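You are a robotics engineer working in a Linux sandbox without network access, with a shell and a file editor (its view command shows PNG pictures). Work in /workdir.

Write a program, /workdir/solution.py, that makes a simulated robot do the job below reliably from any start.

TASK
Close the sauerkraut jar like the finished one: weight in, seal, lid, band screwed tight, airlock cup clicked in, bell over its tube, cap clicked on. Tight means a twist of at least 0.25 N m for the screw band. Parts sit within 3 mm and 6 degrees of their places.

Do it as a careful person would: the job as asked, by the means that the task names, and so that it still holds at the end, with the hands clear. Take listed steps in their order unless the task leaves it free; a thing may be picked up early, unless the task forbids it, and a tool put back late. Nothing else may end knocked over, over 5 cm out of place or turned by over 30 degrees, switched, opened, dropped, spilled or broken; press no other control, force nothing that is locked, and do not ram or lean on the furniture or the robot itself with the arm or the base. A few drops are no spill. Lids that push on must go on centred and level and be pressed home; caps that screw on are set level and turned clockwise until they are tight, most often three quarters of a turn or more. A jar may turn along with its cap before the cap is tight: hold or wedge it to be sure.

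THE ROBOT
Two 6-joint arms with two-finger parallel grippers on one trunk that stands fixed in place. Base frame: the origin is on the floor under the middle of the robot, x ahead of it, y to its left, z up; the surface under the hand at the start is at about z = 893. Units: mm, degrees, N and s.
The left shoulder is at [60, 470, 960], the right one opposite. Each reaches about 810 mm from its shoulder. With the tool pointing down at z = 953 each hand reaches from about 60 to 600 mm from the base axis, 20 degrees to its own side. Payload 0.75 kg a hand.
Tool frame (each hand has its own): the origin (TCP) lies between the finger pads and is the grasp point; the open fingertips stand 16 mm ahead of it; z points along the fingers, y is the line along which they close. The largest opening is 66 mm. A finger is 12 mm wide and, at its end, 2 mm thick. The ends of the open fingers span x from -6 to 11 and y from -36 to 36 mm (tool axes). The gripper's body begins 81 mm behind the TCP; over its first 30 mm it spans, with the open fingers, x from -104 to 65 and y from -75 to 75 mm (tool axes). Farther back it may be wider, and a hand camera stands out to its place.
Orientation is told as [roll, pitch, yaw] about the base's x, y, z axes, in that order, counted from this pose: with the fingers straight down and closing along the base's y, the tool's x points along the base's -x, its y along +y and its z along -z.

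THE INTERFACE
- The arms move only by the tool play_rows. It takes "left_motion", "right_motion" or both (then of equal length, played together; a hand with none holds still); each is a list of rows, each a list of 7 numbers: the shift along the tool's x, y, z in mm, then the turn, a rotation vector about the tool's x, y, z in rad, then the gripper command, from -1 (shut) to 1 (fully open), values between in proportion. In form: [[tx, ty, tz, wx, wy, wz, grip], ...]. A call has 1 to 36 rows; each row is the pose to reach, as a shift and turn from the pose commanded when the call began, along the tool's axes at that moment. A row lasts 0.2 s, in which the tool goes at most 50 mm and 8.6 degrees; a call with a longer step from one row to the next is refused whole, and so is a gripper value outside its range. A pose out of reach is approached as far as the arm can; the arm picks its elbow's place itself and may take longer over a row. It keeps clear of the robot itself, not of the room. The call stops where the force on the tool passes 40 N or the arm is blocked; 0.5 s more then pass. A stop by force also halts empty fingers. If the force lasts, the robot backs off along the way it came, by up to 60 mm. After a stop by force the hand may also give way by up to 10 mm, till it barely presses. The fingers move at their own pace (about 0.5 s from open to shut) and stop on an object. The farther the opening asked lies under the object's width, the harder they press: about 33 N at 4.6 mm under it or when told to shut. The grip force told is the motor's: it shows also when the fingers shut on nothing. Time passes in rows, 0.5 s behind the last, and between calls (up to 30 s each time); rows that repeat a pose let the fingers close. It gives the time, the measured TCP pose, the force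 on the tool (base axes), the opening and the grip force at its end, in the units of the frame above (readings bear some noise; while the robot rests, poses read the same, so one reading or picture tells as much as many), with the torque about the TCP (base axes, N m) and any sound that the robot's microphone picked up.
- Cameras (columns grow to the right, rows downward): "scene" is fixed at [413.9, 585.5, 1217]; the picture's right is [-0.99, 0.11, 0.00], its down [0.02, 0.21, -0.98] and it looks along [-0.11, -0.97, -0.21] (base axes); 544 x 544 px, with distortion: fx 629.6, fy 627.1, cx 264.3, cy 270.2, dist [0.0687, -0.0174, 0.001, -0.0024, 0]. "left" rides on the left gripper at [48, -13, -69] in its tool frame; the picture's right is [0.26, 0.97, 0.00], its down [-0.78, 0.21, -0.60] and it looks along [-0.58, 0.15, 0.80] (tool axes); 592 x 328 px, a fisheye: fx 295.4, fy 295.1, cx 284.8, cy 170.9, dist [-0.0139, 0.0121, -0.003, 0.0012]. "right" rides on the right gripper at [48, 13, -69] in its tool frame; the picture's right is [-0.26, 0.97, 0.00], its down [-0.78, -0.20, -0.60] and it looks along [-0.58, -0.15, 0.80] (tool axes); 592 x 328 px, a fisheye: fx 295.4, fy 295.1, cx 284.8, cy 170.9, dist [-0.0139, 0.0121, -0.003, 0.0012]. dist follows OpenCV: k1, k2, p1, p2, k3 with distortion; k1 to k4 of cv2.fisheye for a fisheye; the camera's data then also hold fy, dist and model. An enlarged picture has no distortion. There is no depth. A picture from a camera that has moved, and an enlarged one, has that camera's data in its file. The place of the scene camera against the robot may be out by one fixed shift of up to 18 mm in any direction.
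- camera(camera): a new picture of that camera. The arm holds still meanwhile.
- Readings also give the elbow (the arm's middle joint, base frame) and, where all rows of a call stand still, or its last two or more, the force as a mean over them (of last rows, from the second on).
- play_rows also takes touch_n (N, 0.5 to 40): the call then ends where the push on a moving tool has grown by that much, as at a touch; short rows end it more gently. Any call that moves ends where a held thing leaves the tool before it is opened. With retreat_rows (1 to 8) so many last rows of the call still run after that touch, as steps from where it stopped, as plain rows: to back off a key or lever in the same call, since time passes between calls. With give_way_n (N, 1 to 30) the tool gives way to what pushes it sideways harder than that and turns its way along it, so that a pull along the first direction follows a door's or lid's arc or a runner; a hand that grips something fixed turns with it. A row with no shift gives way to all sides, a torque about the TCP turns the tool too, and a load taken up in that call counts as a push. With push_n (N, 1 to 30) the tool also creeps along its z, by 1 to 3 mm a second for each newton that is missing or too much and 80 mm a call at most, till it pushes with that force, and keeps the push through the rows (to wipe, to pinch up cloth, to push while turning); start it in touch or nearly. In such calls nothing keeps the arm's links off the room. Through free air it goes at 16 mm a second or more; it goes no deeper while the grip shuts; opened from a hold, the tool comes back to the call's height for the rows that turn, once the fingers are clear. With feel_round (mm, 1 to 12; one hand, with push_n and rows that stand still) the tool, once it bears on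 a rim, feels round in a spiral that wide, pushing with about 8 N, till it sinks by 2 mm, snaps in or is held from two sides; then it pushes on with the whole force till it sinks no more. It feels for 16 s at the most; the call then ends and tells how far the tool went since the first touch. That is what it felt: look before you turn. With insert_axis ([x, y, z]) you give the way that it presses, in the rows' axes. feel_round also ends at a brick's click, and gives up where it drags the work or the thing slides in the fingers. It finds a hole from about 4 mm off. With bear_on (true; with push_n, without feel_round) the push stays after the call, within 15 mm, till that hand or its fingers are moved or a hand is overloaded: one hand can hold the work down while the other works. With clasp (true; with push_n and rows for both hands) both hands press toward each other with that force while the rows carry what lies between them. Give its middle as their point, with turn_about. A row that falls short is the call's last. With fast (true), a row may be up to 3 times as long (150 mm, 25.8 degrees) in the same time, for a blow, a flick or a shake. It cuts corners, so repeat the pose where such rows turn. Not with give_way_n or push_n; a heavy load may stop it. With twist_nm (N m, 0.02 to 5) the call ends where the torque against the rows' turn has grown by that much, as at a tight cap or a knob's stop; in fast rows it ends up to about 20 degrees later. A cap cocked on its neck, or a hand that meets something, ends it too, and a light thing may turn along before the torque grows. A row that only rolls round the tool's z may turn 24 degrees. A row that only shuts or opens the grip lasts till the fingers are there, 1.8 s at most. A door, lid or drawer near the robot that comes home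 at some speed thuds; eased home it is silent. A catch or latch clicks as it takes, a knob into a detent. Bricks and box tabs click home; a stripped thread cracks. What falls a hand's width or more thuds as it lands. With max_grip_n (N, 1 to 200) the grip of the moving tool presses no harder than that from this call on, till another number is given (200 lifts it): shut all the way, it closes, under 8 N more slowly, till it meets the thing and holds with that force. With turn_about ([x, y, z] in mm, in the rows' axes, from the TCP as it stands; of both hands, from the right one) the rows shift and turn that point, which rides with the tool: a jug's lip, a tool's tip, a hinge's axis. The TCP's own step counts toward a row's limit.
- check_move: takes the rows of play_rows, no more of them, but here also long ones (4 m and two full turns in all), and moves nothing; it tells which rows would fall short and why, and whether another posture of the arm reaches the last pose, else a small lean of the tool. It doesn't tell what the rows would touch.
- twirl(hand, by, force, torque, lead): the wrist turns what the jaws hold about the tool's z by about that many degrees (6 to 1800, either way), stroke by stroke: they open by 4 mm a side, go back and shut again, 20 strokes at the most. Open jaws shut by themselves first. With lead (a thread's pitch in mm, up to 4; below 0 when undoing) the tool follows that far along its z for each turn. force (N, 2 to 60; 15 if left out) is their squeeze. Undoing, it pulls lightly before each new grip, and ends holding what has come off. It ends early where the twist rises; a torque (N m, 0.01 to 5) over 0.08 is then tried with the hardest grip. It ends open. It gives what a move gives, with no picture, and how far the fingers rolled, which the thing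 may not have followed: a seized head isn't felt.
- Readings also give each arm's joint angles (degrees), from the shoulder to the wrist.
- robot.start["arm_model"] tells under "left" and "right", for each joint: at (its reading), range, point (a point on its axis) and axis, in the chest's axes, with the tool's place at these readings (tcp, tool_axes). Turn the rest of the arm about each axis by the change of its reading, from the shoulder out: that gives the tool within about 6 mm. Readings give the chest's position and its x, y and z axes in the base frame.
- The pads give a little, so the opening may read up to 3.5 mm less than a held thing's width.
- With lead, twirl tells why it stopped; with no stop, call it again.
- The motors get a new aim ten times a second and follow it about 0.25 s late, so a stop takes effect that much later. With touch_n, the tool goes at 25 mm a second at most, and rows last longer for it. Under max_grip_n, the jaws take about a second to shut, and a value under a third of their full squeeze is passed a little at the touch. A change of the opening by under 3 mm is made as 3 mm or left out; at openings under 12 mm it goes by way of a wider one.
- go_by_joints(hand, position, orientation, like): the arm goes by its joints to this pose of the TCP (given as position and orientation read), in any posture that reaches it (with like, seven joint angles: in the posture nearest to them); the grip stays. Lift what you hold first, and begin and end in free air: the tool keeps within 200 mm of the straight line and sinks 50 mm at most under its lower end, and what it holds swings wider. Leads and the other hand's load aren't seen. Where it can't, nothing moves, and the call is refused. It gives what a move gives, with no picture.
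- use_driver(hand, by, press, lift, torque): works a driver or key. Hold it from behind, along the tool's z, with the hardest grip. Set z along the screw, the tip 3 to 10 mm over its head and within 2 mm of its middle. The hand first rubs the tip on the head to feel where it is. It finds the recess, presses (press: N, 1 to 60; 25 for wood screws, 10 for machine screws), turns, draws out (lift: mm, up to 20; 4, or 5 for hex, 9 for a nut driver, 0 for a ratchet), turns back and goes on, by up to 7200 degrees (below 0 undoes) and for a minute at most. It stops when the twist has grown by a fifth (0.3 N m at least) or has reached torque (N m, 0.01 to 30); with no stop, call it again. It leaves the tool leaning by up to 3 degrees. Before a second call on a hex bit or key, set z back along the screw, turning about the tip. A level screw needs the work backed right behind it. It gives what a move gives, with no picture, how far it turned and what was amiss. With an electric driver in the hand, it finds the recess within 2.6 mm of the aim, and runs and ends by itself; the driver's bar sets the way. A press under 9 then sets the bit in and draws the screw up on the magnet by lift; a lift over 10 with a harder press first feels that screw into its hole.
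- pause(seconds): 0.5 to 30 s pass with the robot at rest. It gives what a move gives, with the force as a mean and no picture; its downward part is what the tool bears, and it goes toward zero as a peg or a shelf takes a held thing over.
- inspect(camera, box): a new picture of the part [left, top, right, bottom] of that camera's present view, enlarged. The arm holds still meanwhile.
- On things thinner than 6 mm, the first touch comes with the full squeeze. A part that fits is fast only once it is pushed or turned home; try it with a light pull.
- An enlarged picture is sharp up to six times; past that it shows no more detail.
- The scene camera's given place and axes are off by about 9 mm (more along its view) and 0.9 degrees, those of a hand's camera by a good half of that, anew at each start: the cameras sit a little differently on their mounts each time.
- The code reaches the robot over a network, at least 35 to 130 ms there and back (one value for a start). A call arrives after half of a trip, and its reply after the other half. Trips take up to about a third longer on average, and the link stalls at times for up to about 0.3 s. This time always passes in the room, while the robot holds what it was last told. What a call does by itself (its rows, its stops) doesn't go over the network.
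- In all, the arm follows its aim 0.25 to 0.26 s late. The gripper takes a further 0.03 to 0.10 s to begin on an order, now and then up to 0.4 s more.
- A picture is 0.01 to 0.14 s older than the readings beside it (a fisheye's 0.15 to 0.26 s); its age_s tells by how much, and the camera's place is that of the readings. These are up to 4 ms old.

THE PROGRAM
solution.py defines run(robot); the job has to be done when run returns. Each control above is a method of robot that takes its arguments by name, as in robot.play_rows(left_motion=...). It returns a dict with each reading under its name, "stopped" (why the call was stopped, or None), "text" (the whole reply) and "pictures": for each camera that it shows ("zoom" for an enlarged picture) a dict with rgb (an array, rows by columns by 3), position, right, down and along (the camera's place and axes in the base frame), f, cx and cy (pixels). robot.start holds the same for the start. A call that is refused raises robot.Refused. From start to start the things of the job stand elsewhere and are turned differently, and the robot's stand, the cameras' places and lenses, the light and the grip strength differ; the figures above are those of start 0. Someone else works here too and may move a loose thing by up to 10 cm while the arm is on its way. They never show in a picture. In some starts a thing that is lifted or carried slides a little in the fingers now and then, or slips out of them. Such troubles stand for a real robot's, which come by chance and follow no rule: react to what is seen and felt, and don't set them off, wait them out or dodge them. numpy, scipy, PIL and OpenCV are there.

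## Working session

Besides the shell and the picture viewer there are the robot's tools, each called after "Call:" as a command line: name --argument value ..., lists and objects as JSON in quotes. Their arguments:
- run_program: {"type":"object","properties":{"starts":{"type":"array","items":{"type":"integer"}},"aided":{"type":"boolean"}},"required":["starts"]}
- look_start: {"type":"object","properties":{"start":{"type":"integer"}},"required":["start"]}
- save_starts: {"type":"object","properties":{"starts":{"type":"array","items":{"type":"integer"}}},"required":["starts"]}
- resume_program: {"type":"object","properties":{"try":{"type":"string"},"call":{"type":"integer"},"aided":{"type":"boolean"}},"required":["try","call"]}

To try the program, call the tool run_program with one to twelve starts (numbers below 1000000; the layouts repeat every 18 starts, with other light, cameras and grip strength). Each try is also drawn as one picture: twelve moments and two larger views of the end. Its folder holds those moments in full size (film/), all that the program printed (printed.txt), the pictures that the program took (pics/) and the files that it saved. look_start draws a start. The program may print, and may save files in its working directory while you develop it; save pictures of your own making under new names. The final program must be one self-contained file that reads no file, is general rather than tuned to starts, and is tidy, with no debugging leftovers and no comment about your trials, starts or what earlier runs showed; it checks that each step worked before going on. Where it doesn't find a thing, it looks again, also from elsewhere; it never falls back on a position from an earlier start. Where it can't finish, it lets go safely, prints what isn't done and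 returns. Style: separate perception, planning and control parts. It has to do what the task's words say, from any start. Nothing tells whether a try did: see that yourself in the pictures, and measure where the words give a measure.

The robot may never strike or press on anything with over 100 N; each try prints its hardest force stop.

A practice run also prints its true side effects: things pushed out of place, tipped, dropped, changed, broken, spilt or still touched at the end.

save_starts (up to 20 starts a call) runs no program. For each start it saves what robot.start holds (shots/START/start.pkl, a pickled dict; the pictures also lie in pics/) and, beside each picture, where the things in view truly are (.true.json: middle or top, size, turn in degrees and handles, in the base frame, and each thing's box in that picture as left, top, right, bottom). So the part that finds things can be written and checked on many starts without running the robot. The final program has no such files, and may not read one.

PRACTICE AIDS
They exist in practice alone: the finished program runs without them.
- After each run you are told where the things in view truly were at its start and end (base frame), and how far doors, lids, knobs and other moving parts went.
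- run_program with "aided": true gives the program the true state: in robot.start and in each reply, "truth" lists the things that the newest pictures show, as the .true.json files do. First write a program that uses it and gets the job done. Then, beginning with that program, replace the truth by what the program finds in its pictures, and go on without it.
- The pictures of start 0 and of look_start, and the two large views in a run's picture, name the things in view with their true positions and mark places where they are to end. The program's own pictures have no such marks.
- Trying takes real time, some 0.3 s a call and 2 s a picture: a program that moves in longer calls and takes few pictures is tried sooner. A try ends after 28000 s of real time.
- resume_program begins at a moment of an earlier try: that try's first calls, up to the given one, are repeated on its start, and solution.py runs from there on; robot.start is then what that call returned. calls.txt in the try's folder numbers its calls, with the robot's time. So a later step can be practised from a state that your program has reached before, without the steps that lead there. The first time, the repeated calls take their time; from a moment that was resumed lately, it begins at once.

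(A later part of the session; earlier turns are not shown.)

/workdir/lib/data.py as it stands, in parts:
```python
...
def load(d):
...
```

```bash
cd /workdir; ls; cat lib/core.py
```

```text
dimfit.py
dims.json
err.pkl
fits.pkl
g.py
lib
mont.py
pics
runs
shots
solution.py
start0
t.py
tab.py
v
import cv2
import numpy as np
from scipy.spatial.transform import Rotation

UP = np.array([0.0, 0.0, 1.0])
TOOL_DOWN = np.diag([-1.0, 1.0, -1.0])


# ---------------------------------------------------------------- geometry

def unit(v):
    v = np.asarray(v, float)
    return v / np.maximum(np.linalg.norm(v, axis=-1, keepdims=True), 1e-12)


def turn(rotvec):
    return Rotation.from_rotvec(rotvec).as_matrix()


def turn_of(matrix):
    return Rotation.from_matrix(matrix).as_rotvec()


def angle_between(a, b):
    return float(np.degrees(np.arccos(np.clip(unit(a) @ unit(b), -1, 1))))


def shortest_turn(a, b):
    """The rotation that takes direction a to direction b."""
    return turn(unit(np.cross(a, b)) * np.radians(angle_between(a, b)))


def across(axis):
    """Two unit vectors square to an axis."""
    u = unit(np.cross(axis, np.eye(3)[np.argmin(np.abs(axis))]))
    return u, np.cross(axis, u)


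class Pose:
    """A rigid frame: position p and axes R (as columns)."""

    def __init__(self, p=(0, 0, 0), R=np.eye(3)):
        self.p, self.R = np.array(p, float), np.array(R, float)

    def __matmul__(self, other):
        return Pose(self.p + self.R @ other.p, self.R @ other.R)

    def inverse(self):
        return Pose(-self.R.T @ self.p, self.R.T)

    def apply(self, points):
        return np.asarray(points, float) @ self.R.T + self.p

    def local(self, points):
        return (np.asarray(points, float) - self.p) @ self.R

    def shifted(self, shift):
        return Pose(self.p + shift, self.R)

    def turned(self, R, about):
        return Pose(about + R @ (self.p - about), R @ self.R)

    def toward(self, other, share):
        return Pose(self.p + share * (other.p - self.p), self.R @ turn(share * turn_of(self.R.T @ other.R)))

    def gap(self, other):
        """Distance (mm) and angle (degrees) to another pose."""
        return (float(np.linalg.norm(other.p - self.p)),
                float(np.degrees(np.linalg.norm(turn_of(self.R.T @ other.R)))))


def tool_axes(heading, lean):
    """Tool axes with level finger line, leaning toward a heading (degrees)."""
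    return Rotation.from_euler("yz", [-lean, heading], degrees=True).as_matrix() @ TOOL_DOWN


def read_pose(reply, hand):
    R = Rotation.from_euler("xyz", reply[hand + "_orientation"], degrees=True).as_matrix()
    return Pose(reply[hand + "_position"], R @ TOOL_DOWN)


class Kinematics:
    """One arm: waist, shoulder, elbow and a three-joint wrist."""

    def __init__(self, start, hand):
        model = start["arm_model"][hand]
        chest = Pose(start["chest position"], np.array(start["chest axes"]).T)
        self.joints = [i for i, (lo, hi) in enumerate(model["range"]) if hi > lo]
        self.range = np.array(model["range"])[self.joints]
        self.points = chest.apply(np.array(model["point"])[self.joints])
        self.axes = unit(np.array(model["axis"])[self.joints] @ chest.R.T)
        self.tool = read_pose(start, hand)
        self.points, self.axes, self.tool = self.chain(-np.array(model["at"])[self.joints])
        self.shoulder = self.points[1]
        self.upper = self.points[2] - self.points[1]
        self.fore = self.points[4] - self.points[2]
        self.wrist = self.tool.local(self.points[4])
        self.span = np.linalg.norm(self.upper) + np.linalg.norm(self.fore)

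    def chain(self, angles):
        """The joints' points and axes and the tool's pose at these angles."""
        frame, points, axes = Pose(), [], []
        for point, axis, angle in zip(self.points, self.axes, angles):
            points.append(frame.apply(point))
            axes.append(frame.R @ axis)
            R = turn(axis * np.radians(angle))
            frame = frame @ Pose(point - R @ point, R)
        return np.array(points), np.array(axes), frame @ self.tool

    def solve(self, pose):
        """Joint angles (elbow up, wrist bent down) for a pose and the reach to spare (mm)."""
        to_wrist = pose.apply(self.wrist) - self.shoulder
        l1, l2 = np.linalg.norm(self.upper), np.linalg.norm(self.fore)
        distance = np.linalg.norm(to_wrist)
        d = np.clip(distance, 100, self.span - 1e-3)
        ahead = unit(np.cross(self.axes[1], UP))
        waist = np.arctan2(np.cross(ahead, to_wrist) @ self.axes[0], ahead @ to_wrist)
        rise = np.arcsin(to_wrist[2] / distance)
        upper = rise + np.arccos((l1 * l1 + d * d - l2 * l2) / (2 * l1 * d))
        fore = rise - np.arccos((l2 * l2 + d * d - l1 * l1) / (2 * l2 * d))
        shoulder = np.arctan2(self.upper[2], self.upper @ ahead) - upper
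        elbow = np.arctan2(self.fore[2], self.fore @ ahead) - fore - shoulder
        rest = (turn(self.axes[0] * waist) @ turn(self.axes[1] * (shoulder + elbow))).T @ pose.R @ self.tool.R.T
        a, b = self.axes[3], self.axes[4]
        basis = np.array([np.cross(b, a), b, a])
        m = basis @ rest @ basis.T
        wrist = [np.arctan2(m[1, 2], m[0, 2]), np.arccos(np.clip(m[2, 2], -1, 1)),
                 np.arctan2(m[2, 1], -m[2, 0]) * np.sign(self.axes[5] @ a)]
        return np.degrees([waist, shoulder, elbow, *wrist]), self.span - distance


# ---------------------------------------------------------------- perception: pictures and shapes

class View:
    """An enlarged (pinhole) picture and the pose of its camera."""

    def __init__(self, picture, pose):
        self.rgb = np.asarray(picture["rgb"], np.uint8)
        self.f, self.centre = picture["f"], np.array([picture["cx"], picture["cy"]])
        self.pose = pose
        self.size = np.array(self.rgb.shape[1::-1])
        self.smooth = cv2.GaussianBlur(self.rgb.astype(np.float32), (0, 0), 0.9)

    def project(self, points):
        q = self.pose.local(points)
        return self.centre + self.f * q[..., :2] / np.maximum(q[..., 2:], 1e-3)

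    def rays(self, pixels):
        q = (np.asarray(pixels, float) - self.centre) / self.f
        return unit(np.concatenate([q, np.ones(q.shape[:-1] + (1,))], -1)) @ self.pose.R.T

    def inside(self, pixels, margin=0):
        return np.all((pixels >= margin) & (pixels <= self.size - 1 - margin), axis=-1)

    def sample(self, image, pixels):
        pixels = np.asarray(pixels, np.float32)
        return cv2.remap(image, pixels[..., 0], pixels[..., 1], cv2.INTER_LINEAR, borderMode=cv2.BORDER_REPLICATE)


def camera_pose(picture):
    axes = np.array([picture["right"], picture["down"], picture["along"]], float).T
    return Pose(picture["position"], Rotation.from_matrix(axes).as_matrix())


class Shape:
    """A body of revolution, given by its section: (radius, height) corners, anticlockwise."""

    def __init__(self, corners, colours, clear=False):
        self.corners = np.array(corners, float)
        self.colours = [colours] * len(corners) if isinstance(colours, str) else list(colours)
        self.clear = clear
        self.ends = np.roll(self.corners, -1, axis=0)
        run = self.ends - self.corners
        self.normals = unit(np.c_[run[:, 1], -run[:, 0]])
        self.radius, self.height = self.corners.max(0)

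    def hits(self, origins, directions):
        """For rays in the body's frame: the distance to the surface (inf if missed) and the face met."""
        o, d = np.broadcast_arrays(origins, directions)
        a, b = self.normals.T
        c = np.sum(self.normals * self.corners, axis=1)
        e, g = c - b * o[:, 2:], -b * d[:, 2:]
        qa = a * a * np.sum(d[:, :2] ** 2, 1, keepdims=True) - g * g
        qb = a * a * np.sum(o[:, :2] * d[:, :2], 1, keepdims=True) - e * g
        qc = a * a * np.sum(o[:, :2] ** 2, 1, keepdims=True) - e * e
        square = np.where(np.abs(a) < 1e-9, 0.0, qb * qb - qa * qc)
        root = np.sqrt(np.maximum(square, 0))
        qa = np.where(np.abs(qa) < 1e-12, 1e-12, qa)
        low, high = np.minimum(self.corners, self.ends) - 1e-3, np.maximum(self.corners, self.ends) + 1e-3
        best = np.full(qa.shape, np.inf)
        for t in ((-qb - root) / qa, (-qb + root) / qa):
            r = np.hypot(o[:, :1] + t * d[:, :1], o[:, 1:2] + t * d[:, 1:2])
            z = o[:, 2:] + t * d[:, 2:]
            met = ((square >= 0) & (t > 0) & (r >= low[:, 0]) & (r <= high[:, 0]) & (z >= low[:, 1])
                   & (z <= high[:, 1]) & (np.abs(a * r + b * z - c) < 1e-2))
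            best = np.where(met, np.minimum(best, t), best)
        return best.min(1), best.argmin(1)

    def edges(self, eye, step):
        """Points on the rims and flanks that face an eye (body frame): place, tangent, outward way, face, is-contour."""
        found = []
        for i, (corner, end, normal) in enumerate(zip(self.corners, self.ends, self.normals)):
            before = self.normals[i - 1]
            if corner[0] > 0 and before @ normal < 0.97:
                phi = np.linspace(0, 2 * np.pi, max(12, int(2 * np.pi * corner[0] / step)), endpoint=False)
                points = revolve(corner, phi)
                facing = [np.sum(revolve(n, phi) * (eye - points), 1) > 0 for n in (before, normal)]
                convex = before[0] * normal[1] - before[1] * normal[0] > 0
                seen = (facing[0] | facing[1] if convex else facing[0] & facing[1]) | self.clear
                face = np.where(facing[1], i, (i - 1) % len(self.corners))
                parts = (points, revolve((1, 0), phi + np.pi / 2), revolve(unit(before + normal), phi), face,
                         (facing[0] != facing[1]) & convex, np.full(len(phi), i))
                found.append([part[seen] for part in parts])
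            length = np.linalg.norm(end - corner)
            if corner[0] + end[0] > 0 and (normal[0] > 0.1 or self.clear and normal[0] < -0.1) and length > step:
                cosine = (corner[0] - normal[1] * (eye[2] - corner[1]) / normal[0]) / np.hypot(*eye[:2])
                count = int(length / step)
                section = corner + ((np.arange(count) + 0.5) / count)[:, None] * (end - corner)
                for side in (-1, 1) if abs(cosine) < 1 else ():
                    phi = np.full(count, np.arctan2(eye[1], eye[0]) + side * np.arccos(cosine))
                    found.append([revolve(section.T, phi), revolve(unit(end - corner), phi), revolve(normal, phi),
                                  np.full(count, i), np.full(count, normal[0] > 0), np.full(count, -1 - i)])
        return [np.concatenate(part) for part in zip(*found)]


def revolve(corner, phi):
    return np.stack(np.broadcast_arrays(corner[0] * np.cos(phi), corner[0] * np.sin(phi), corner[1]), -1)


class Body:
    """Shapes on a common axis; base is the middle of the foot."""

    def __init__(self, shapes, base, axis=UP):
        self.shapes, self.base, self.axis = shapes, np.array(base, float), unit(axis)

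    def frame(self):
        return Pose(self.base, np.array([*across(self.axis), self.axis]).T)

    def point(self, height):
        return self.base + height * self.axis

    def seen_from(self, pose):
        """The same body after its frame is placed at pose."""
        return Body(self.shapes, pose.apply(self.base), pose.R @ self.axis)

    def depth(self, origins, directions, with_clear=False):
        frame = self.frame()
        o, d = frame.local(origins), directions @ frame.R
        depths = [shape.hits(o, d)[0] for shape in self.shapes if with_clear or not shape.clear]
        return np.min(depths, axis=0) if depths else np.full(len(d), np.inf)
```

```bash
cd /workdir; cat lib/vis.py lib/shapes.py; cat dims.json
```

```text
from core import *
from scipy.spatial import ConvexHull

# hue range (degrees), saturation range, value range
COLOURS = {
    "red": ((-14, 16), (0.45, 1), (0.08, 1)),
    "mint": ((115, 175), (0.14, 0.6), (0.12, 1)),
    "blue": ((205, 232), (0.45, 1), (0.12, 1)),
    "yellow": ((36, 58), (0.55, 1), (0.25, 1)),
    "gold": ((28, 54), (0.5, 1), (0.08, 1)),
    "wood": ((18, 40), (0.33, 0.7), (0.2, 1)),
    "kraut": ((48, 75), (0.25, 0.8), (0.15, 1)),
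    "ice": ((170, 230), (0.07, 0.4), (0.25, 1)),
    "black": (None, (0, 0.5), (0, 0.27)),
    "white": (None, (0, 0.2), (0.4, 1)),
    "glass": (None, (0, 1), (0, 1)),
}


def within(x, low, high, soft):
    return np.clip(np.minimum(x - low, high - x) / soft + 1, 0, 1)


def likeness(view, colour):
    """Per pixel, from 0 to 1, how well it fits a part's colour."""
    if not hasattr(view,'maps'):
        view.maps = {}
        view.hsv = cv2.cvtColor(np.clip(view.smooth / (255 * getattr(view,'white',1)), 0, 4).astype(np.float32), cv2.COLOR_RGB2HSV)
    if colour not in view.maps:
        hue, saturation, value = COLOURS[colour]
        h, s, v = cv2.split(view.hsv)
        fit = within(s, *saturation, 0.35 * saturation[0] or 0.08) * within(np.minimum(v, 1), *value, 0.08)
        if hue:
            fit *= within((h - np.mean(hue) + 180) % 360 - 180, -np.ptp(hue) / 2, np.ptp(hue) / 2, 6)
        view.maps[colour] = fit.astype(np.float32)
    return view.maps[colour]


FINGER = np.array([(5.5, 0, 16), (-4.5, 0, 16), (5.5, 2, 16), (-4.5, 2, 16), (22, 6, -52), (-34, 6, -52),
                   (27, 27, -45), (-38, 27, -45), (27, 27, -80), (-38, 27, -80), (27, 7, -80), (-38, 7, -80)], float)


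class Fingers:
    """The two fingers as convex blocks that hide things."""

    def __init__(self, pose, opening):
        self.planes = []
        for side in (-1, 1):
            corners = (FINGER + (0, opening / 2, 0)) * (1, side, 1)
            self.planes.append(ConvexHull(pose.apply(corners)).equations - (0, 0, 0, 0.7))

    def depth(self, origins, directions):
        depth = np.full(len(directions), np.inf)
        for planes in self.planes:
            slope = directions @ planes[:, :3].T
            t = -(origins @ planes[:, :3].T + planes[:, 3]) / np.where(np.abs(slope) < 1e-9, 1e-9, slope)
            enter, leave = np.where(slope < 0, t, 0).max(1), np.where(slope >= 0, t, np.inf).min(1)
            depth = np.where(enter < leave, np.minimum(depth, enter), depth)
        return depth


def nearest(things, eye, directions):
    return np.min([np.full(len(directions), np.inf)] + [thing.depth(eye[None], directions) for thing in things], axis=0)


class Outline:
    """The edge points of a body that a view should show."""

    def __init__(self, view, body, others, spacing=7):
        frame, eye = body.frame(), view.pose.p
        step = max(0.7, spacing * np.linalg.norm(body.point(body.shapes[-1].height) - eye) / view.f)
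        rows = []
        for k,shape in enumerate(body.shapes):
            points, tangents, outward, faces, contour, ids = shape.edges(frame.local(eye), step)
            rows.append((frame.apply(points), tangents @ frame.R.T, outward @ frame.R.T,
                         np.array(shape.colours, "U8")[faces], contour, ids+np.sign(ids+.5)*100*k))
        points, tangents, outward, colours, contour, ids = (np.concatenate(part) for part in zip(*rows))
        pixels = view.project(points)
        along = unit(view.project(points + 0.01 * tangents) - pixels)
        normals = np.c_[-along[:, 1], along[:, 0]]
        normals *= np.where(np.sum(normals * (view.project(points + 0.01 * outward) - pixels), 1) < 0, -1, 1)[:, None]
        lifted = points + 0.25 * outward - eye
        keep = view.inside(pixels, 4) & (view.pose.local(points)[:, 2] > 10)
        keep &= nearest([body, *others], eye, unit(lifted)) > np.linalg.norm(lifted, axis=1) - 0.3
        beyond = body.depth(eye[None], view.rays(pixels + 3 * normals), with_clear=False)
        border = contour & np.isinf(beyond)
        self.points, self.pixels, self.normals, self.colours, self.border, self.ids = (
            part[keep] for part in (points, pixels, normals, colours, border, ids))


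def edge_strength(view, pixels, normals, reach):
    """The colour contrast across each of these lines, at whole-pixel offsets from -reach to reach."""
    offsets = np.arange(-reach - 1, reach + 2)
    lines = pixels[:, None] + offsets[None, :, None] * normals[:, None]
    along = np.c_[-normals[:, 1], normals[:, 0]][:, None]
    strips = [np.log(view.sample(view.smooth, lines + k * along) + 20) for k in (-3, -1.5, 0, 1.5, 3)]
    mean = np.mean(strips, axis=0)
    contrast = np.linalg.norm(mean[:, 2:] - mean[:, :-2], axis=2)
    sideways = np.linalg.norm(strips[4] - strips[0], axis=2)[:, 1:-1] / 3
    return np.maximum(contrast - sideways, 0) * view.inside(lines[:, 1:-1], 1), lines[:, 1:-1]


def find_edges(view, outline, reach):
    """For each outline point, the offset to the likeliest edge in the picture and the trust in it."""
    strength, lines = edge_strength(view, outline.pixels, outline.normals, reach + 1)
    before, here, after = strength[:, :-2], strength[:, 1:-1], strength[:, 2:]
    lines = lines[:, 1:-1]
    offsets = np.arange(-reach, reach + 1) + 0.5 * (before - after) / np.minimum(before - 2 * here + after, -1e-6)
    trust = ((here >= before) & (here > after)) * here ** 2 / (here ** 2 + 0.035 ** 2)
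    for colour in set(outline.colours):
        rows = outline.colours == colour
        if colour == "glass":
            continue
        fit = likeness(view, colour)
        inner, outer = (view.sample(fit, lines[rows] + k * outline.normals[rows][:, None]) for k in (-3, 3))
        trust[rows] *= np.where(outline.border[rows][:, None], (0.1 + 0.9 * inner) * (1 - 0.6 * outer),
                                0.6 * (0.1 + 0.9 * np.maximum(inner, outer)))
    best = np.argmax(trust * np.exp(-0.5 * (np.arange(-reach, reach + 1) / (0.6 * reach)) ** 2), axis=1)
    rows = np.arange(len(best))
    return np.clip(offsets[rows, best], -reach - 1, reach + 1), trust[rows, best]


def offset_rates(view, points, normals):
    """How fast each point's picture moves along its normal (px) as the point moves (mm)."""
    q = view.pose.local(points)
    rates = np.c_[normals, -np.sum(normals * q[:, :2], 1) / q[:, 2]] * view.f / q[:, 2:]
    return rates @ view.pose.R.T


def refine(view, guess, others=(), start=None, shift_sd=10.0, tilt_sd=5.0, reaches=(16, 12, 8, 6, 4, 3, 3)):
    """Fit a body's pose to the edges in a view. The guess serves as a prior."""
    body = start or guess
    height = guess.shapes[-1].height * 0.75
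    prior = np.array([1 / shift_sd] * 3 + [1 / np.radians(tilt_sd)] * 2)
    body.support, body.seen, body.spread = 0.0, 0, np.full(5,np.inf)
    for reach in reaches:
        outline = Outline(view, body, others)
        if len(outline.points) < 12:
            break
        offsets, trust = find_edges(view, outline, reach)
        pivot, sideways = body.point(height), np.array(across(body.axis)).T
        rates = offset_rates(view, outline.points, outline.normals)
        rates = np.c_[rates, np.cross(outline.points - pivot, rates) @ sideways]
        back = np.r_[guess.point(height) - pivot, np.cross(body.axis, guess.axis) @ sideways]
        change, noise = np.zeros(5), 0.7 + 0.6 * reach
        for scale in (reach, 0.6 * reach, 0.4 * reach, 0.3 * reach):
            weight = trust / (1 + ((offsets - rates @ change) / scale) ** 2) ** 2 / noise ** 2
            matrix = rates.T @ (rates * weight[:, None]) + np.diag(prior ** 2)
            change = np.linalg.solve(matrix, rates.T @ (weight * offsets) + prior ** 2 * back)
        axis = turn(sideways @ change[3:]) @ body.axis
        body = Body(body.shapes, pivot + change[:3] - height * axis, axis)
        good = np.minimum(trust / 0.35, 1) * (np.abs(offsets - rates @ change) < 1.5)
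        body.support, body.seen = float(np.mean(good[outline.border])) if outline.border.any() else 0.0, int(outline.border.sum())
        body.score=float(good.mean())
        body.spread = np.sqrt(np.diag(np.linalg.inv(matrix)))
    return body


def acquire(view, guess, others=(), within_mm=25.0, scales=(0.88, 0.94, 1, 1.06, 1.13)):
    """Slide the body's silhouette over the picture to where its colour is."""
    cell, eye = 6, view.pose.p
    count = view.size[0] // cell
    pixels = (np.mgrid[:count, :count].T.reshape(-1, 2) + 0.5) * cell - 0.5
    rays = view.rays(pixels)
    middle = guess.point(guess.shapes[0].height / 2)
    distance = np.linalg.norm(middle - eye)
    shown = (nearest(others, eye, rays) > distance).reshape(count, count)
    reach = int(np.ceil(within_mm * view.f / distance / cell))
    best = (-np.inf, guess)
    for scale in scales:
        body = Body(guess.shapes, guess.base + (scale - 1) * (middle - eye), guess.axis)
        frame, score = body.frame(), 0
        pad=min(reach,count//3)
        wide = (np.mgrid[-pad:count+pad, -pad:count+pad].T.reshape(-1, 2) + 0.5) * cell - 0.5
        wr=view.rays(wide)
        depths, faces = zip(*(shape.hits(frame.local(eye)[None], wr @ frame.R) for shape in body.shapes))
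        front = np.argmin([d + 1e3 * shape.clear for d, shape in zip(depths, body.shapes)], axis=0)
        for k, shape in enumerate(body.shapes):
            for colour in set(shape.colours) - {"glass", "white"}:
                mask = np.isfinite(depths[k]) & (front == k) & (np.array(shape.colours)[faces[k]] == colour)
                mask = mask.reshape(count+2*pad, -1).astype(np.float32)
                rim = cv2.dilate(mask, np.ones((7, 7))) - mask
                fit = cv2.resize(likeness(view, colour)[:count*cell,:count*cell], (count, count), interpolation=cv2.INTER_AREA)
                evidence = np.pad((2 * fit - 1) * shown, reach+pad).astype(np.float32)
                score = score + cv2.matchTemplate(evidence, mask, cv2.TM_CCORR) - cv2.matchTemplate(np.pad(fit*shown,reach+pad).astype(np.float32), rim, cv2.TM_CCORR)
        shift = np.mgrid[-reach:reach + 1, -reach:reach + 1].T
        score = score - 0.05*np.abs(score).max() * (np.sum(shift ** 2, -1) / reach ** 2+((scale-1)/0.15)**2)
        row, column = np.unravel_index(np.argmax(score), score.shape)
        if score[row, column] > best[0]:
            centre=body.point(guess.shapes[0].height / 2)
            moved = eye + view.rays(view.project(centre) + cell * shift[row, column]) * distance * scale
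            best = (score[row, column], Body(guess.shapes, body.base + moved - centre, guess.axis))
    return best[1]
from core import *
import json,os
P0=dict(
weight=dict(r0=17,h0=4,h1=11,k0=6,k1=7.2,h2=23.5,k2=6),
seal=dict(ri=18,r0=19,h0=4,r1=21.5,h1=7),
lid=dict(h1=6,h2=9,g=11,c=7,hc=20,ri=5),
band=dict(ri=28,rh=20.5,h=17,H=19),
bell=dict(h=28,r=8.5,H=31),
cap=dict(h=10,r=18,H=12),
stand=dict(ri=6,H=21),
cup=dict(s0=3,h0=4,s=5,h1=17,r0=14,h2=21,ri=15.5,h3=23,t=5,ht=48),
jar=dict(r0=31,h0=4,R=35,h1=72,r2=27.5,h2=90,ri=22,H=125),
)
def build(n,p):
    p=type('P',(),p)
    if n=='weight': return [Shape([(0,0),(p.r0,0),(20.5,p.h0),(20.5,p.h1),(p.k0,p.h1),(p.k1,p.h2),(p.k2,26),(0,26)],'mint')]
    if n=='seal': return [Shape([(p.ri,0),(p.r0,0),(p.r1,p.h0),(p.r1,p.h1),(27,p.h1),(27,9.5),(p.ri,9.5)],'red')]
    if n=='lid': return [Shape([(p.ri,0),(15,0),(17.5,3),(17.5,p.h1),(27,p.h1),(27,p.h2),(p.g,p.h2),(p.g,22),(p.c,22),(p.ri,p.hc)],['white']*6+['black']*4)]
    if n=='band': return [Shape([(p.ri,0),(31,0),(31,p.H),(p.rh,p.H),(p.rh,p.h),(p.ri,p.h)],'gold')]
    if n=='bell': return [Shape([(0,0),(10.5,0),(10.5,p.h),(p.r,p.H),(0,p.H)],'yellow')]
    if n=='cap': return [Shape([(0,0),(20,0),(20,p.h),(p.r,p.H),(0,p.H)],'blue')]
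    if n=='stand': return [Shape([(p.ri,0),(24,0),(24,p.H),(p.ri,p.H)],'wood')]
    if n=='cup': return [Shape([(0,0),(p.s0,0),(p.s,p.h0),(p.s,p.h1),(p.r0,p.h1),(17,p.h2),(17,65),(0,65)],'ice')]
    if n=='jar': return [Shape([(0,0),(p.r0,0),(p.R,p.h0),(p.R,p.h1),(p.r2,p.h2),(0,p.h2)],'kraut'),Shape([(p.ri,p.h2),(27,p.h2),(27,p.H),(p.ri,p.H)],'glass',True)]
if os.path.exists('/workdir/dims.json'):
    for k,v in json.load(open('/workdir/dims.json')).items(): P0[k].update(v)
SH={n:build(n,p) for n,p in P0.items()}
NAMES={"pickle weight":'weight',"jar seal":'seal',"airlock lid":'lid',"screw band":'band',"airlock cup":'cup',"airlock bell":'bell',"dust cap":'cap',"sauerkraut jar":'jar',"airlock stand":'stand'}
def true_body(t,sign=1):
    n=NAMES[t['name']]; ax=UP
    if t['tilt']>45:
        y=np.radians(t['yaw']-90*sign); ax=np.array([np.cos(y),np.sin(y),0])
    return Body(SH[n],np.array(t['centre'])-ax*t['size'][2]/2,ax)
{"weight": {"r0": 17.702337588909852, "h0": 2.9137022404563613, "h1": 9.960479071255914, "k0": 6.043841874123169, "k1": 7.523459832218549, "h2": 23.964731107221596, "k2": 5.9889815118781975}, "seal": {"ri": 18.353566233677117, "r0": 19.0, "h0": 4.0, "r1": 21.5, "h1": 6.960970786887278}, "lid": {"h1": 5.0939171849261555, "h2": 8.130692859625016, "g": 10.879570924563305, "c": 6.667893857133932, "hc": 20.52477283115114, "ri": 5.248763072777207}, "band": {"ri": 29.12417187757387, "rh": 20.85041613986679, "h": 16.89456412847535, "H": 18.899206633453176}, "bell": {"h": 28.14423450004514, "r": 9.001442454939246, "H": 31.213604576300597}, "cap": {"h": 9.839997381321483, "r": 18.814530757961755, "H": 12.41869821698629}, "cup": {"s0": 3.3228609671286415, "h0": 2.820432654655759, "s": 4.85364478330274, "h1": 16.420899068321543, "r0": 13.517335118023054, "h2": 19.661016703279614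, "ri": 15.5, "h3": 23.0, "t": 5.0, "ht": 48.0}, "jar": {"r0": 31.0, "h0": 4.01129334700946, "R": 34.54152629728858, "h1": 70.10173462925772, "r2": 27.124151125806353, "h2": 91.3560565919205, "ri": 22.25164640559121, "H": 125.38629645133132}}
```

```bash
cd /workdir; cat lib/dev.py lib/dev2.py lib/data.py lib/campose.py; cat solution.py
```

```text
import numpy as np, time, pickle
from scipy.spatial.transform import Rotation as Rot
R0=np.diag([-1.,1,-1])
def ori2R(o): return Rot.from_euler('xyz',o,degrees=True).as_matrix()@R0
def R2ori(R): return Rot.from_matrix(R@R0.T).as_euler('xyz',degrees=True)
def proj(p,X):
    d=np.array(X,float)-p['position']; x,y,z=d@p['right'],d@p['down'],d@p['along']
    if p.get('model')=='fisheye':
        r=np.hypot(x,y); th=np.arctan2(r,z); k=p['dist']
        td=th*(1+k[0]*th**2+k[1]*th**4+k[2]*th**6+k[3]*th**8)
        return p['cx']+p['f']*td*x/r,p['cy']+p['fy']*td*y/r
    return p['cx']+p['f']*x/z,p['cy']+p['f']*y/z
class Dev:
    def __init__(s,robot):
        s.r=robot; s.last=robot.start; s.grip={'left':1,'right':1}; s.log=[]; s.truth={}
        s.note(robot.start,'start')
    def note(s,r,tag):
        s.log.append((tag,r))
        for t in r.get('truth',[]) or []: s.truth[t['name']]=t
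        if 'left_position' in r: s.last=r
    def call(s,name,tag='',**kw):
        t=time.time(); r=getattr(s.r,name)(**kw); r['wall']=time.time()-t; r['kw']=kw; s.note(r,tag or name); return r
    def pose(s,h): return np.array(s.last[h+'_position']),ori2R(s.last[h+'_orientation'])
    def move(s,h,p=None,R=None,g=None,step=30,ang=7,hold=0,tag='',**kw):
        p0,Rc=s.pose(h)
        d=np.zeros(3) if p is None else Rc.T@(np.array(p)-p0)
        w=np.zeros(3) if R is None else Rot.from_matrix(Rc.T@R).as_rotvec()
        return s.rel(h,d,w,g,step,ang,hold,tag,**kw)
    def rel(s,h,d,w=(0,0,0),g=None,step=30,ang=7,hold=0,tag='',**kw):
        d=np.array(d,float);w=np.array(w,float)
        if g is not None: s.grip[h]=g
        n=int(max(1,np.ceil(np.linalg.norm(d)/step),np.ceil(np.degrees(np.linalg.norm(w))/ang)))
        rows=[[*(d*k/n),*(w*k/n),s.grip[h]] for k in range(1,n+1)]
        rows+= [rows[-1]]*hold
        r=s.call('play_rows',tag,**{h+'_motion':[[float(x) for x in r] for r in rows]},**kw)
        if getattr(s,"verbose",0): print(tag,h,'d',d.round(1),'->',r[h+'_position'],r[h+'_orientation'],'F',r[h+'_contact_force'],'w',r[h+'_grip_width'],r[h+'_finger_force'],r['stopped'],'%.1fs'%r['wall'],list(r['pictures']))
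        return r
    def zoom(s,cam,box,tag=''):
        return s.call('inspect',tag,camera=cam,box=[int(b) for b in box])
    def save(s): pickle.dump(s.log,open('log.pkl','wb'))
from core import *
import pickle, time
from dev import Dev, proj, ori2R
def fish_box(pic,T,mount,pts,pad=6,minsize=60):
    P=T@mount
    p=dict(pic,position=P.p,right=P.R[:,0],down=P.R[:,1],along=P.R[:,2])
    uv=np.array([proj(p,x) for x in pts]); lo,hi=uv.min(0)-pad,uv.max(0)+pad
    c=(lo+hi)/2; h=np.maximum((hi-lo)/2,minsize/2); lo,hi=np.maximum(c-h,0),np.minimum(c+h,[592,328])
    return [int(lo[0]),int(lo[1]),int(hi[0]),int(hi[1])]
def ball(c,r): return [np.array(c)+r*s*e for e in np.eye(3) for s in(1,-1)]
def grip_points():
    P=[]
    def box(x,y,z,n=4):
        P.extend([[a,b,c] for a in np.linspace(*x,n) for b in np.linspace(*y,7) for c in np.linspace(*z,3)])
    box((-26,26),(-76,76),(-111,-81)); box((38,66),(-27,27),(-95,-67)); box((-118,-30),(-24,24),(-140,-95),6)
    box((-32,34),(-56,56),(-81,-45)); box((-18,20),(-48,48),(-45,-15)); box((-6,11),(-37,37),(-15,16)); box((-35,35),(-35,35),(-230,-111))
    return np.array(P)
GP=grip_points()
def clearance(T,truth):
    X=T.apply(GP); d=X[:,2].min()-893
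    for n,t in truth.items():
        if 'size' not in t or t['centre'][2]<890 or t['centre'][2]>1100: continue
        r=max(t['size'][:2])/2; top=t['foot_top_z'][1]
        if n=='waffle iron': r=150; top=1005
        if n=='airlock cup': r=36
        a=np.linalg.norm(X[:,:2]-t['centre'][:2],axis=1)-r; b=X[:,2]-top
        d=min(d,np.where((a>0)&(b>0),np.hypot(a,b),np.maximum(a,b)).min())
    return d
class Dev2(Dev):
    def __init__(s,robot):
        super().__init__(robot); st=robot.start
        s.K={h:Kinematics(st,h) for h in('left','right')}
        s.mount={h:read_pose(st,h).inverse()@camera_pose(st['pictures'][h]) for h in s.K}
        s.cmd={h:read_pose(st,h) for h in s.K}
    def T(s,h): return read_pose(s.last,h)
    def go(s,h,goals,g=None,hold=2,step=35,ang=7,tag='',**kw):
        if isinstance(goals,Pose): goals=[goals]
        if g is not None: s.grip[h]=g
        path=[];a=s.cmd[h]
        for b in goals:
            d,an=a.gap(b); n=int(max(1,np.ceil(d/step),np.ceil(an/ang)))
            path+=[a.toward(b,k/n) for k in range(1,n+1)]; a=b
        path+=[a]*hold
        while path:
            part,path=path[:36],path[36:]
            inv=s.cmd[h].inverse()
            rows=[[float(x) for x in (*(inv@q).p,*turn_of((inv@q).R),s.grip[h])] for q in part]
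            r=s.call('play_rows',tag,**{h+'_motion':rows},**kw)
            s.cmd[h]=part[-1]; r['cmd']=(part[-1].p,part[-1].R)
            if r['stopped']: print('STOP',tag,r['stopped']); s.cmd[h]=s.T(h); break
        return r
    def look(s,h,pts,tag='',**kw):
        b=fish_box(s.r.start['pictures'][h],s.T(h),s.mount[h],pts,**kw)
        if b[2]-b[0]<20 or b[3]-b[1]<20: return None
        return s.zoom(h,b,tag)
from core import *
import pickle,glob,sys
sys.path.insert(0,'/workdir')
from mont import mont
def load(d):
    L=pickle.load(open(d+'/log.pkl','rb')); out=[]; truth={}
    for tag,r in L:
        for t in r.get('truth',[]) or []: truth[t['name']]=t
        if 'left_position' in r: last=r
        if 'zoom' in r['pictures'] and '|' in tag:
            h,n=tag.split('|'); p=r['pictures']['zoom']
            out.append(dict(hand=h,name=n,pic=p,last=last,truth=dict(truth),run=d,start=L[0][1],view=View(p,camera_pose(p))))
    return out
def draw(view,bodies,others=(),text=''):
    from vis import Outline,find_edges
    im=view.rgb[...,::-1].copy()
    for b in bodies:
        o=Outline(view,b,[x for x in others if x is not b])
        if len(o.points)==0: continue
        off,tr=find_edges(view,o,3)
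        for p,bd,f,t in zip(o.pixels,o.border,off,tr):
            c=((0,255,0) if bd else (255,255,0)) if abs(f)<1.5 and t>0.2 else (255,0,255)
            cv2.circle(im,(int(p[0]*16),int(p[1]*16)),26,c,-1,cv2.LINE_AA,4)
    cv2.putText(im,text,(4,22),0,0.75,(0,0,0),4);cv2.putText(im,text,(4,22),0,0.75,(255,255,255),2)
    return im
def whiten(v):
    x=v.smooth.reshape(-1,3); m=x.max(1); s=1-x.min(1)/np.maximum(m,1)
    k=(m>100)&(m<250)&(s<0.25); w=np.median(x[k]/x[k].mean(1,keepdims=True),0) if k.sum()>1000 else np.ones(3)
    return w.astype('f4')
from vis import *
from shapes import *
def campose(v,bodies,occ,reaches=(24,20,16,12,8,6,4,3,3),moving=None):
    """move the camera so that fixed bodies fit"""
    for reach in reaches:
        A=[];O=[];W=[]; oc=occ(v.pose)
        for b in bodies:
            if angle_between(b.point(10)-v.pose.p,v.pose.R[:,2])>60: continue
            o=Outline(v,b,[x for x in bodies if x is not b]+oc,spacing=4)
            if len(o.points)<8: continue
            off,tr=find_edges(v,o,reach); r=offset_rates(v,o.points,o.normals)
            if len(b.shapes)>1: tr=tr*0.2
            A.append(-np.c_[r,np.cross(o.points-v.pose.p,r)]);O.append(off);W.append(tr)
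        if not A: return None
        n=len(A);A,O,W=map(np.concatenate,(A,O,W)); x=np.zeros(6)
        for sc in(reach,.6*reach,.4*reach):
            w=W/(1+((O-A@x)/sc)**2)**2; M=A.T@(A*w[:,None])+np.diag([1,1,1,1e4,1e4,1e4])*.3; x=np.linalg.solve(M,A.T@(w*O))
        v.pose=Pose(v.pose.p+x[:3],turn(x[3:])@v.pose.R)
    return n,np.mean((np.abs(O-A@x)<1.2)&(W>.03)),np.sqrt(np.diag(np.linalg.inv(M)))
import sys; sys.path.insert(0,'/workdir/lib')
from dev2 import *
def run(robot):
    D=Dev2(robot); T=D.truth; h='left'; K=D.K[h]; f=open('out.txt','w')
    D.go('right',Pose([230,-400,1150],tool_axes(20,0)))
    def rep(tag,P):
        t=D.T(h); print(tag,'t%.1f'%D.last['time_s'],(t.p-P.p).round(1),(K.solve(t)[0]-K.solve(P)[0]).round(2),D.last['left_contact_force'],file=f)
    P=Pose([430,100,1070],tool_axes(-45,35))
    D.go(h,P,hold=0); rep('arr',P)
    for k in range(3): D.call('pause',seconds=2); rep('pause',P)
    for k in range(6): D.go(h,P,hold=4); rep('hold5',P)
    for k in range(3): D.go(h,P,hold=25); rep('hold26',P)
    for dz in(-10,-20,-25,-30):
        Q=P.shifted([0,0,dz]); D.go(h,Q,hold=0,step=3); rep('down',Q)
    D.go(h,Q,hold=10); rep('hold',Q)
    # dither in joint space
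    for amp,n in((.6,16),(.6,16),(1,24),(1,24),(.4,16)):
        D.go(h,P.shifted([10,10,0])); q=K.solve(Q)[0]; fix=Q@K.chain(q)[2].inverse()
        D.go(h,Q,hold=0); rep('before',Q)
        D.go(h,[fix@K.chain(q+np.array([.7,.7,-1.2,1.5,1.5,1])*amp*(1-k/n)*(-1)**(k//2))[2] for k in range(n)]+[Q],hold=0); rep('dither%s'%amp,Q)
    D.save()
```

View /workdir/start0/pics/000_scene.png

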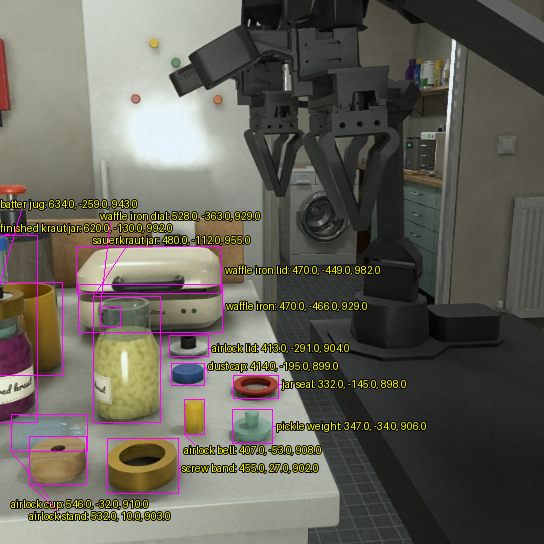

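```bash
cd /workdir; cat tab.py; python3 - <<'E'
import json,glob,numpy as np
for s in range(18):
    T={}
    for f in glob.glob(f'shots/{s}/pics/*.true.json'):
        d=json.load(open(f))
        L=d if isinstance(d,list) else d.get('things',d)
        for t in L: T[t['name']]=t
    if s==0: print(list(T)); print(T['sauerkraut jar'])
    sh={"pickle weight":'W',"jar seal":'S',"airlock lid":'L',"screw band":'Bd',"airlock cup":'Cu',"airlock bell":'Be',"dust cap":'Ca',"sauerkraut jar":'J',"airlock stand":'St'}
    print(s,' '.join(f"{v}({T[k]['centre'][0]:.0f},{T[k]['centre'][1]:.0f}{',%.0f'%T[k]['yaw'] if v=='Cu' else ''})" for k,v in sh.items() if k in T))
E
```

```text
import pickle,json,sys,glob
import numpy as np
names=["sauerkraut jar","pickle weight","jar seal","airlock lid","screw band","airlock cup","airlock bell","dust cap","airlock stand","finished kraut jar","batter jug","waffle iron"]
for s in range(18):
    st=pickle.load(open(f'shots/{s}/start.pkl','rb'))
    T={}
    for f in glob.glob(f'shots/{s}/pics/*.true.json'):
        for t in json.load(open(f))['things']: T[t['name']]=t
    p=st['pictures']['scene']
    print('== start',s,'scene',p['position'],p['along'],p['f'],p['rgb'].shape,'L',st['left_position'],'R',st['right_position'], st['pictures']['left']['f'],st['pictures']['left']['rgb'].shape, st['chest position'])
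    for n in names:
        if n in T: print('   ',n,T[n]['centre'],T[n]['size'],T[n]['yaw'],T[n]['tilt'],T[n]['foot_top_z'])
    print('    other',[n for n in T if n not in names])
['sauerkraut jar', 'pickle weight', 'jar seal', 'airlock lid', 'airlock bell', 'screw band', 'airlock cup', 'dust cap', 'airlock stand', 'waffle iron lid', 'finished kraut jar', 'waffle iron dial', 'waffle iron', 'batter jug']
{'name': 'sauerkraut jar', 'centre': [480.0, -112.0, 955.0], 'size': [70.0, 70.0, 125.0], 'yaw': 111.0, 'tilt': 0, 'foot_top_z': [893.0, 1018.0]}
0 W(347,-34) S(332,-145) L(413,-291) Bd(455,27) Cu(546,-32,84) Be(407,-53) Ca(414,-195) J(480,-112) St(532,10)
1 W(330,132) S(308,40) L(342,-183) Bd(438,106) Cu(544,17,-14) Be(506,-183) Ca(401,-82) J(412,-3) St(532,110)
2 W(414,32) S(445,-48) L(629,-13) Bd(370,182) Cu(578,337,-103) Be(347,107) Ca(499,21) J(474,123) St(440,242)
3 W(326,250) S(331,138) L(383,-54) Bd(441,209) Cu(660,183,-98) Be(478,-59) Ca(427,27) J(422,113) St(532,210)
4 W(331,58) S(337,182) L(380,-105) Bd(455,211) Cu(555,175,110) Be(375,-8) Ca(490,8) J(442,103) St(532,210)
5 W(306,134) S(334,40) L(360,-45) Bd(439,126) Cu(613,98,-17) Be(473,-174) Ca(439,-88) J(460,11) St(532,110)
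6 W(366,-14) S(487,-275) L(349,-204) Bd(671,-5) Cu(439,18,-171) Be(384,-320) Ca(503,-178) J(457,-93) St(532,10)
7 W(647,173) S(366,128) L(335,11) Bd(443,210) Cu(535,252,-112) Be(319,210) Ca(426,20) J(474,109) St(532,210)
8 W(331,27) S(444,-102) L(331,162) Bd(438,212) Cu(599,170,-178) Be(348,222) Ca(681,175) J(462,98) St(532,210)
9 W(340,225) S(413,-94) L(361,27) Bd(434,218) Cu(652,174,-31) Be(327,-95) Ca(458,9) J(468,99) St(532,210)
10 W(312,118) S(496,-176) L(617,68) Bd(497,-29) Cu(400,126,97) Be(333,-102) Ca(594,140) J(380,34) St(532,110)
11 W(341,231) S(364,-12) L(329,134) Bd(453,215) Cu(542,168,97) Be(348,-117) Ca(448,5) J(437,88) St(532,210)
12 W(355,102) S(348,-53) L(461,-153) Bd(450,129) Cu(535,35,-5) Be(363,-187) Ca(458,-70) J(446,12) St(532,110)
13 W(493,-53) S(387,-97) L(319,87) Bd(455,212) Cu(630,168,-3) Be(343,-27) Ca(517,16) J(428,112) St(532,210)
14 W(339,-8) S(311,150) L(449,-68) Bd(410,207) Cu(514,79,133) Be(307,-105) Ca(434,7) J(420,82) St(532,210)
15 W(488,-294) S(311,55) L(375,-223) Bd(422,41) Cu(396,-46,-107) Be(514,-46) Ca(373,-114) J(503,-128) St(532,10)
16 W(344,-33) S(357,-101) L(477,-196) Bd(430,129) Cu(640,147,88) Be(393,-167) Ca(478,-85) J(450,5) St(532,110)
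17 W(504,-157) S(334,-1) L(359,-136) Bd(671,75) Cu(404,146,93) Be(439,-238) Ca(490,-61) J(427,35) St(532,110)
```

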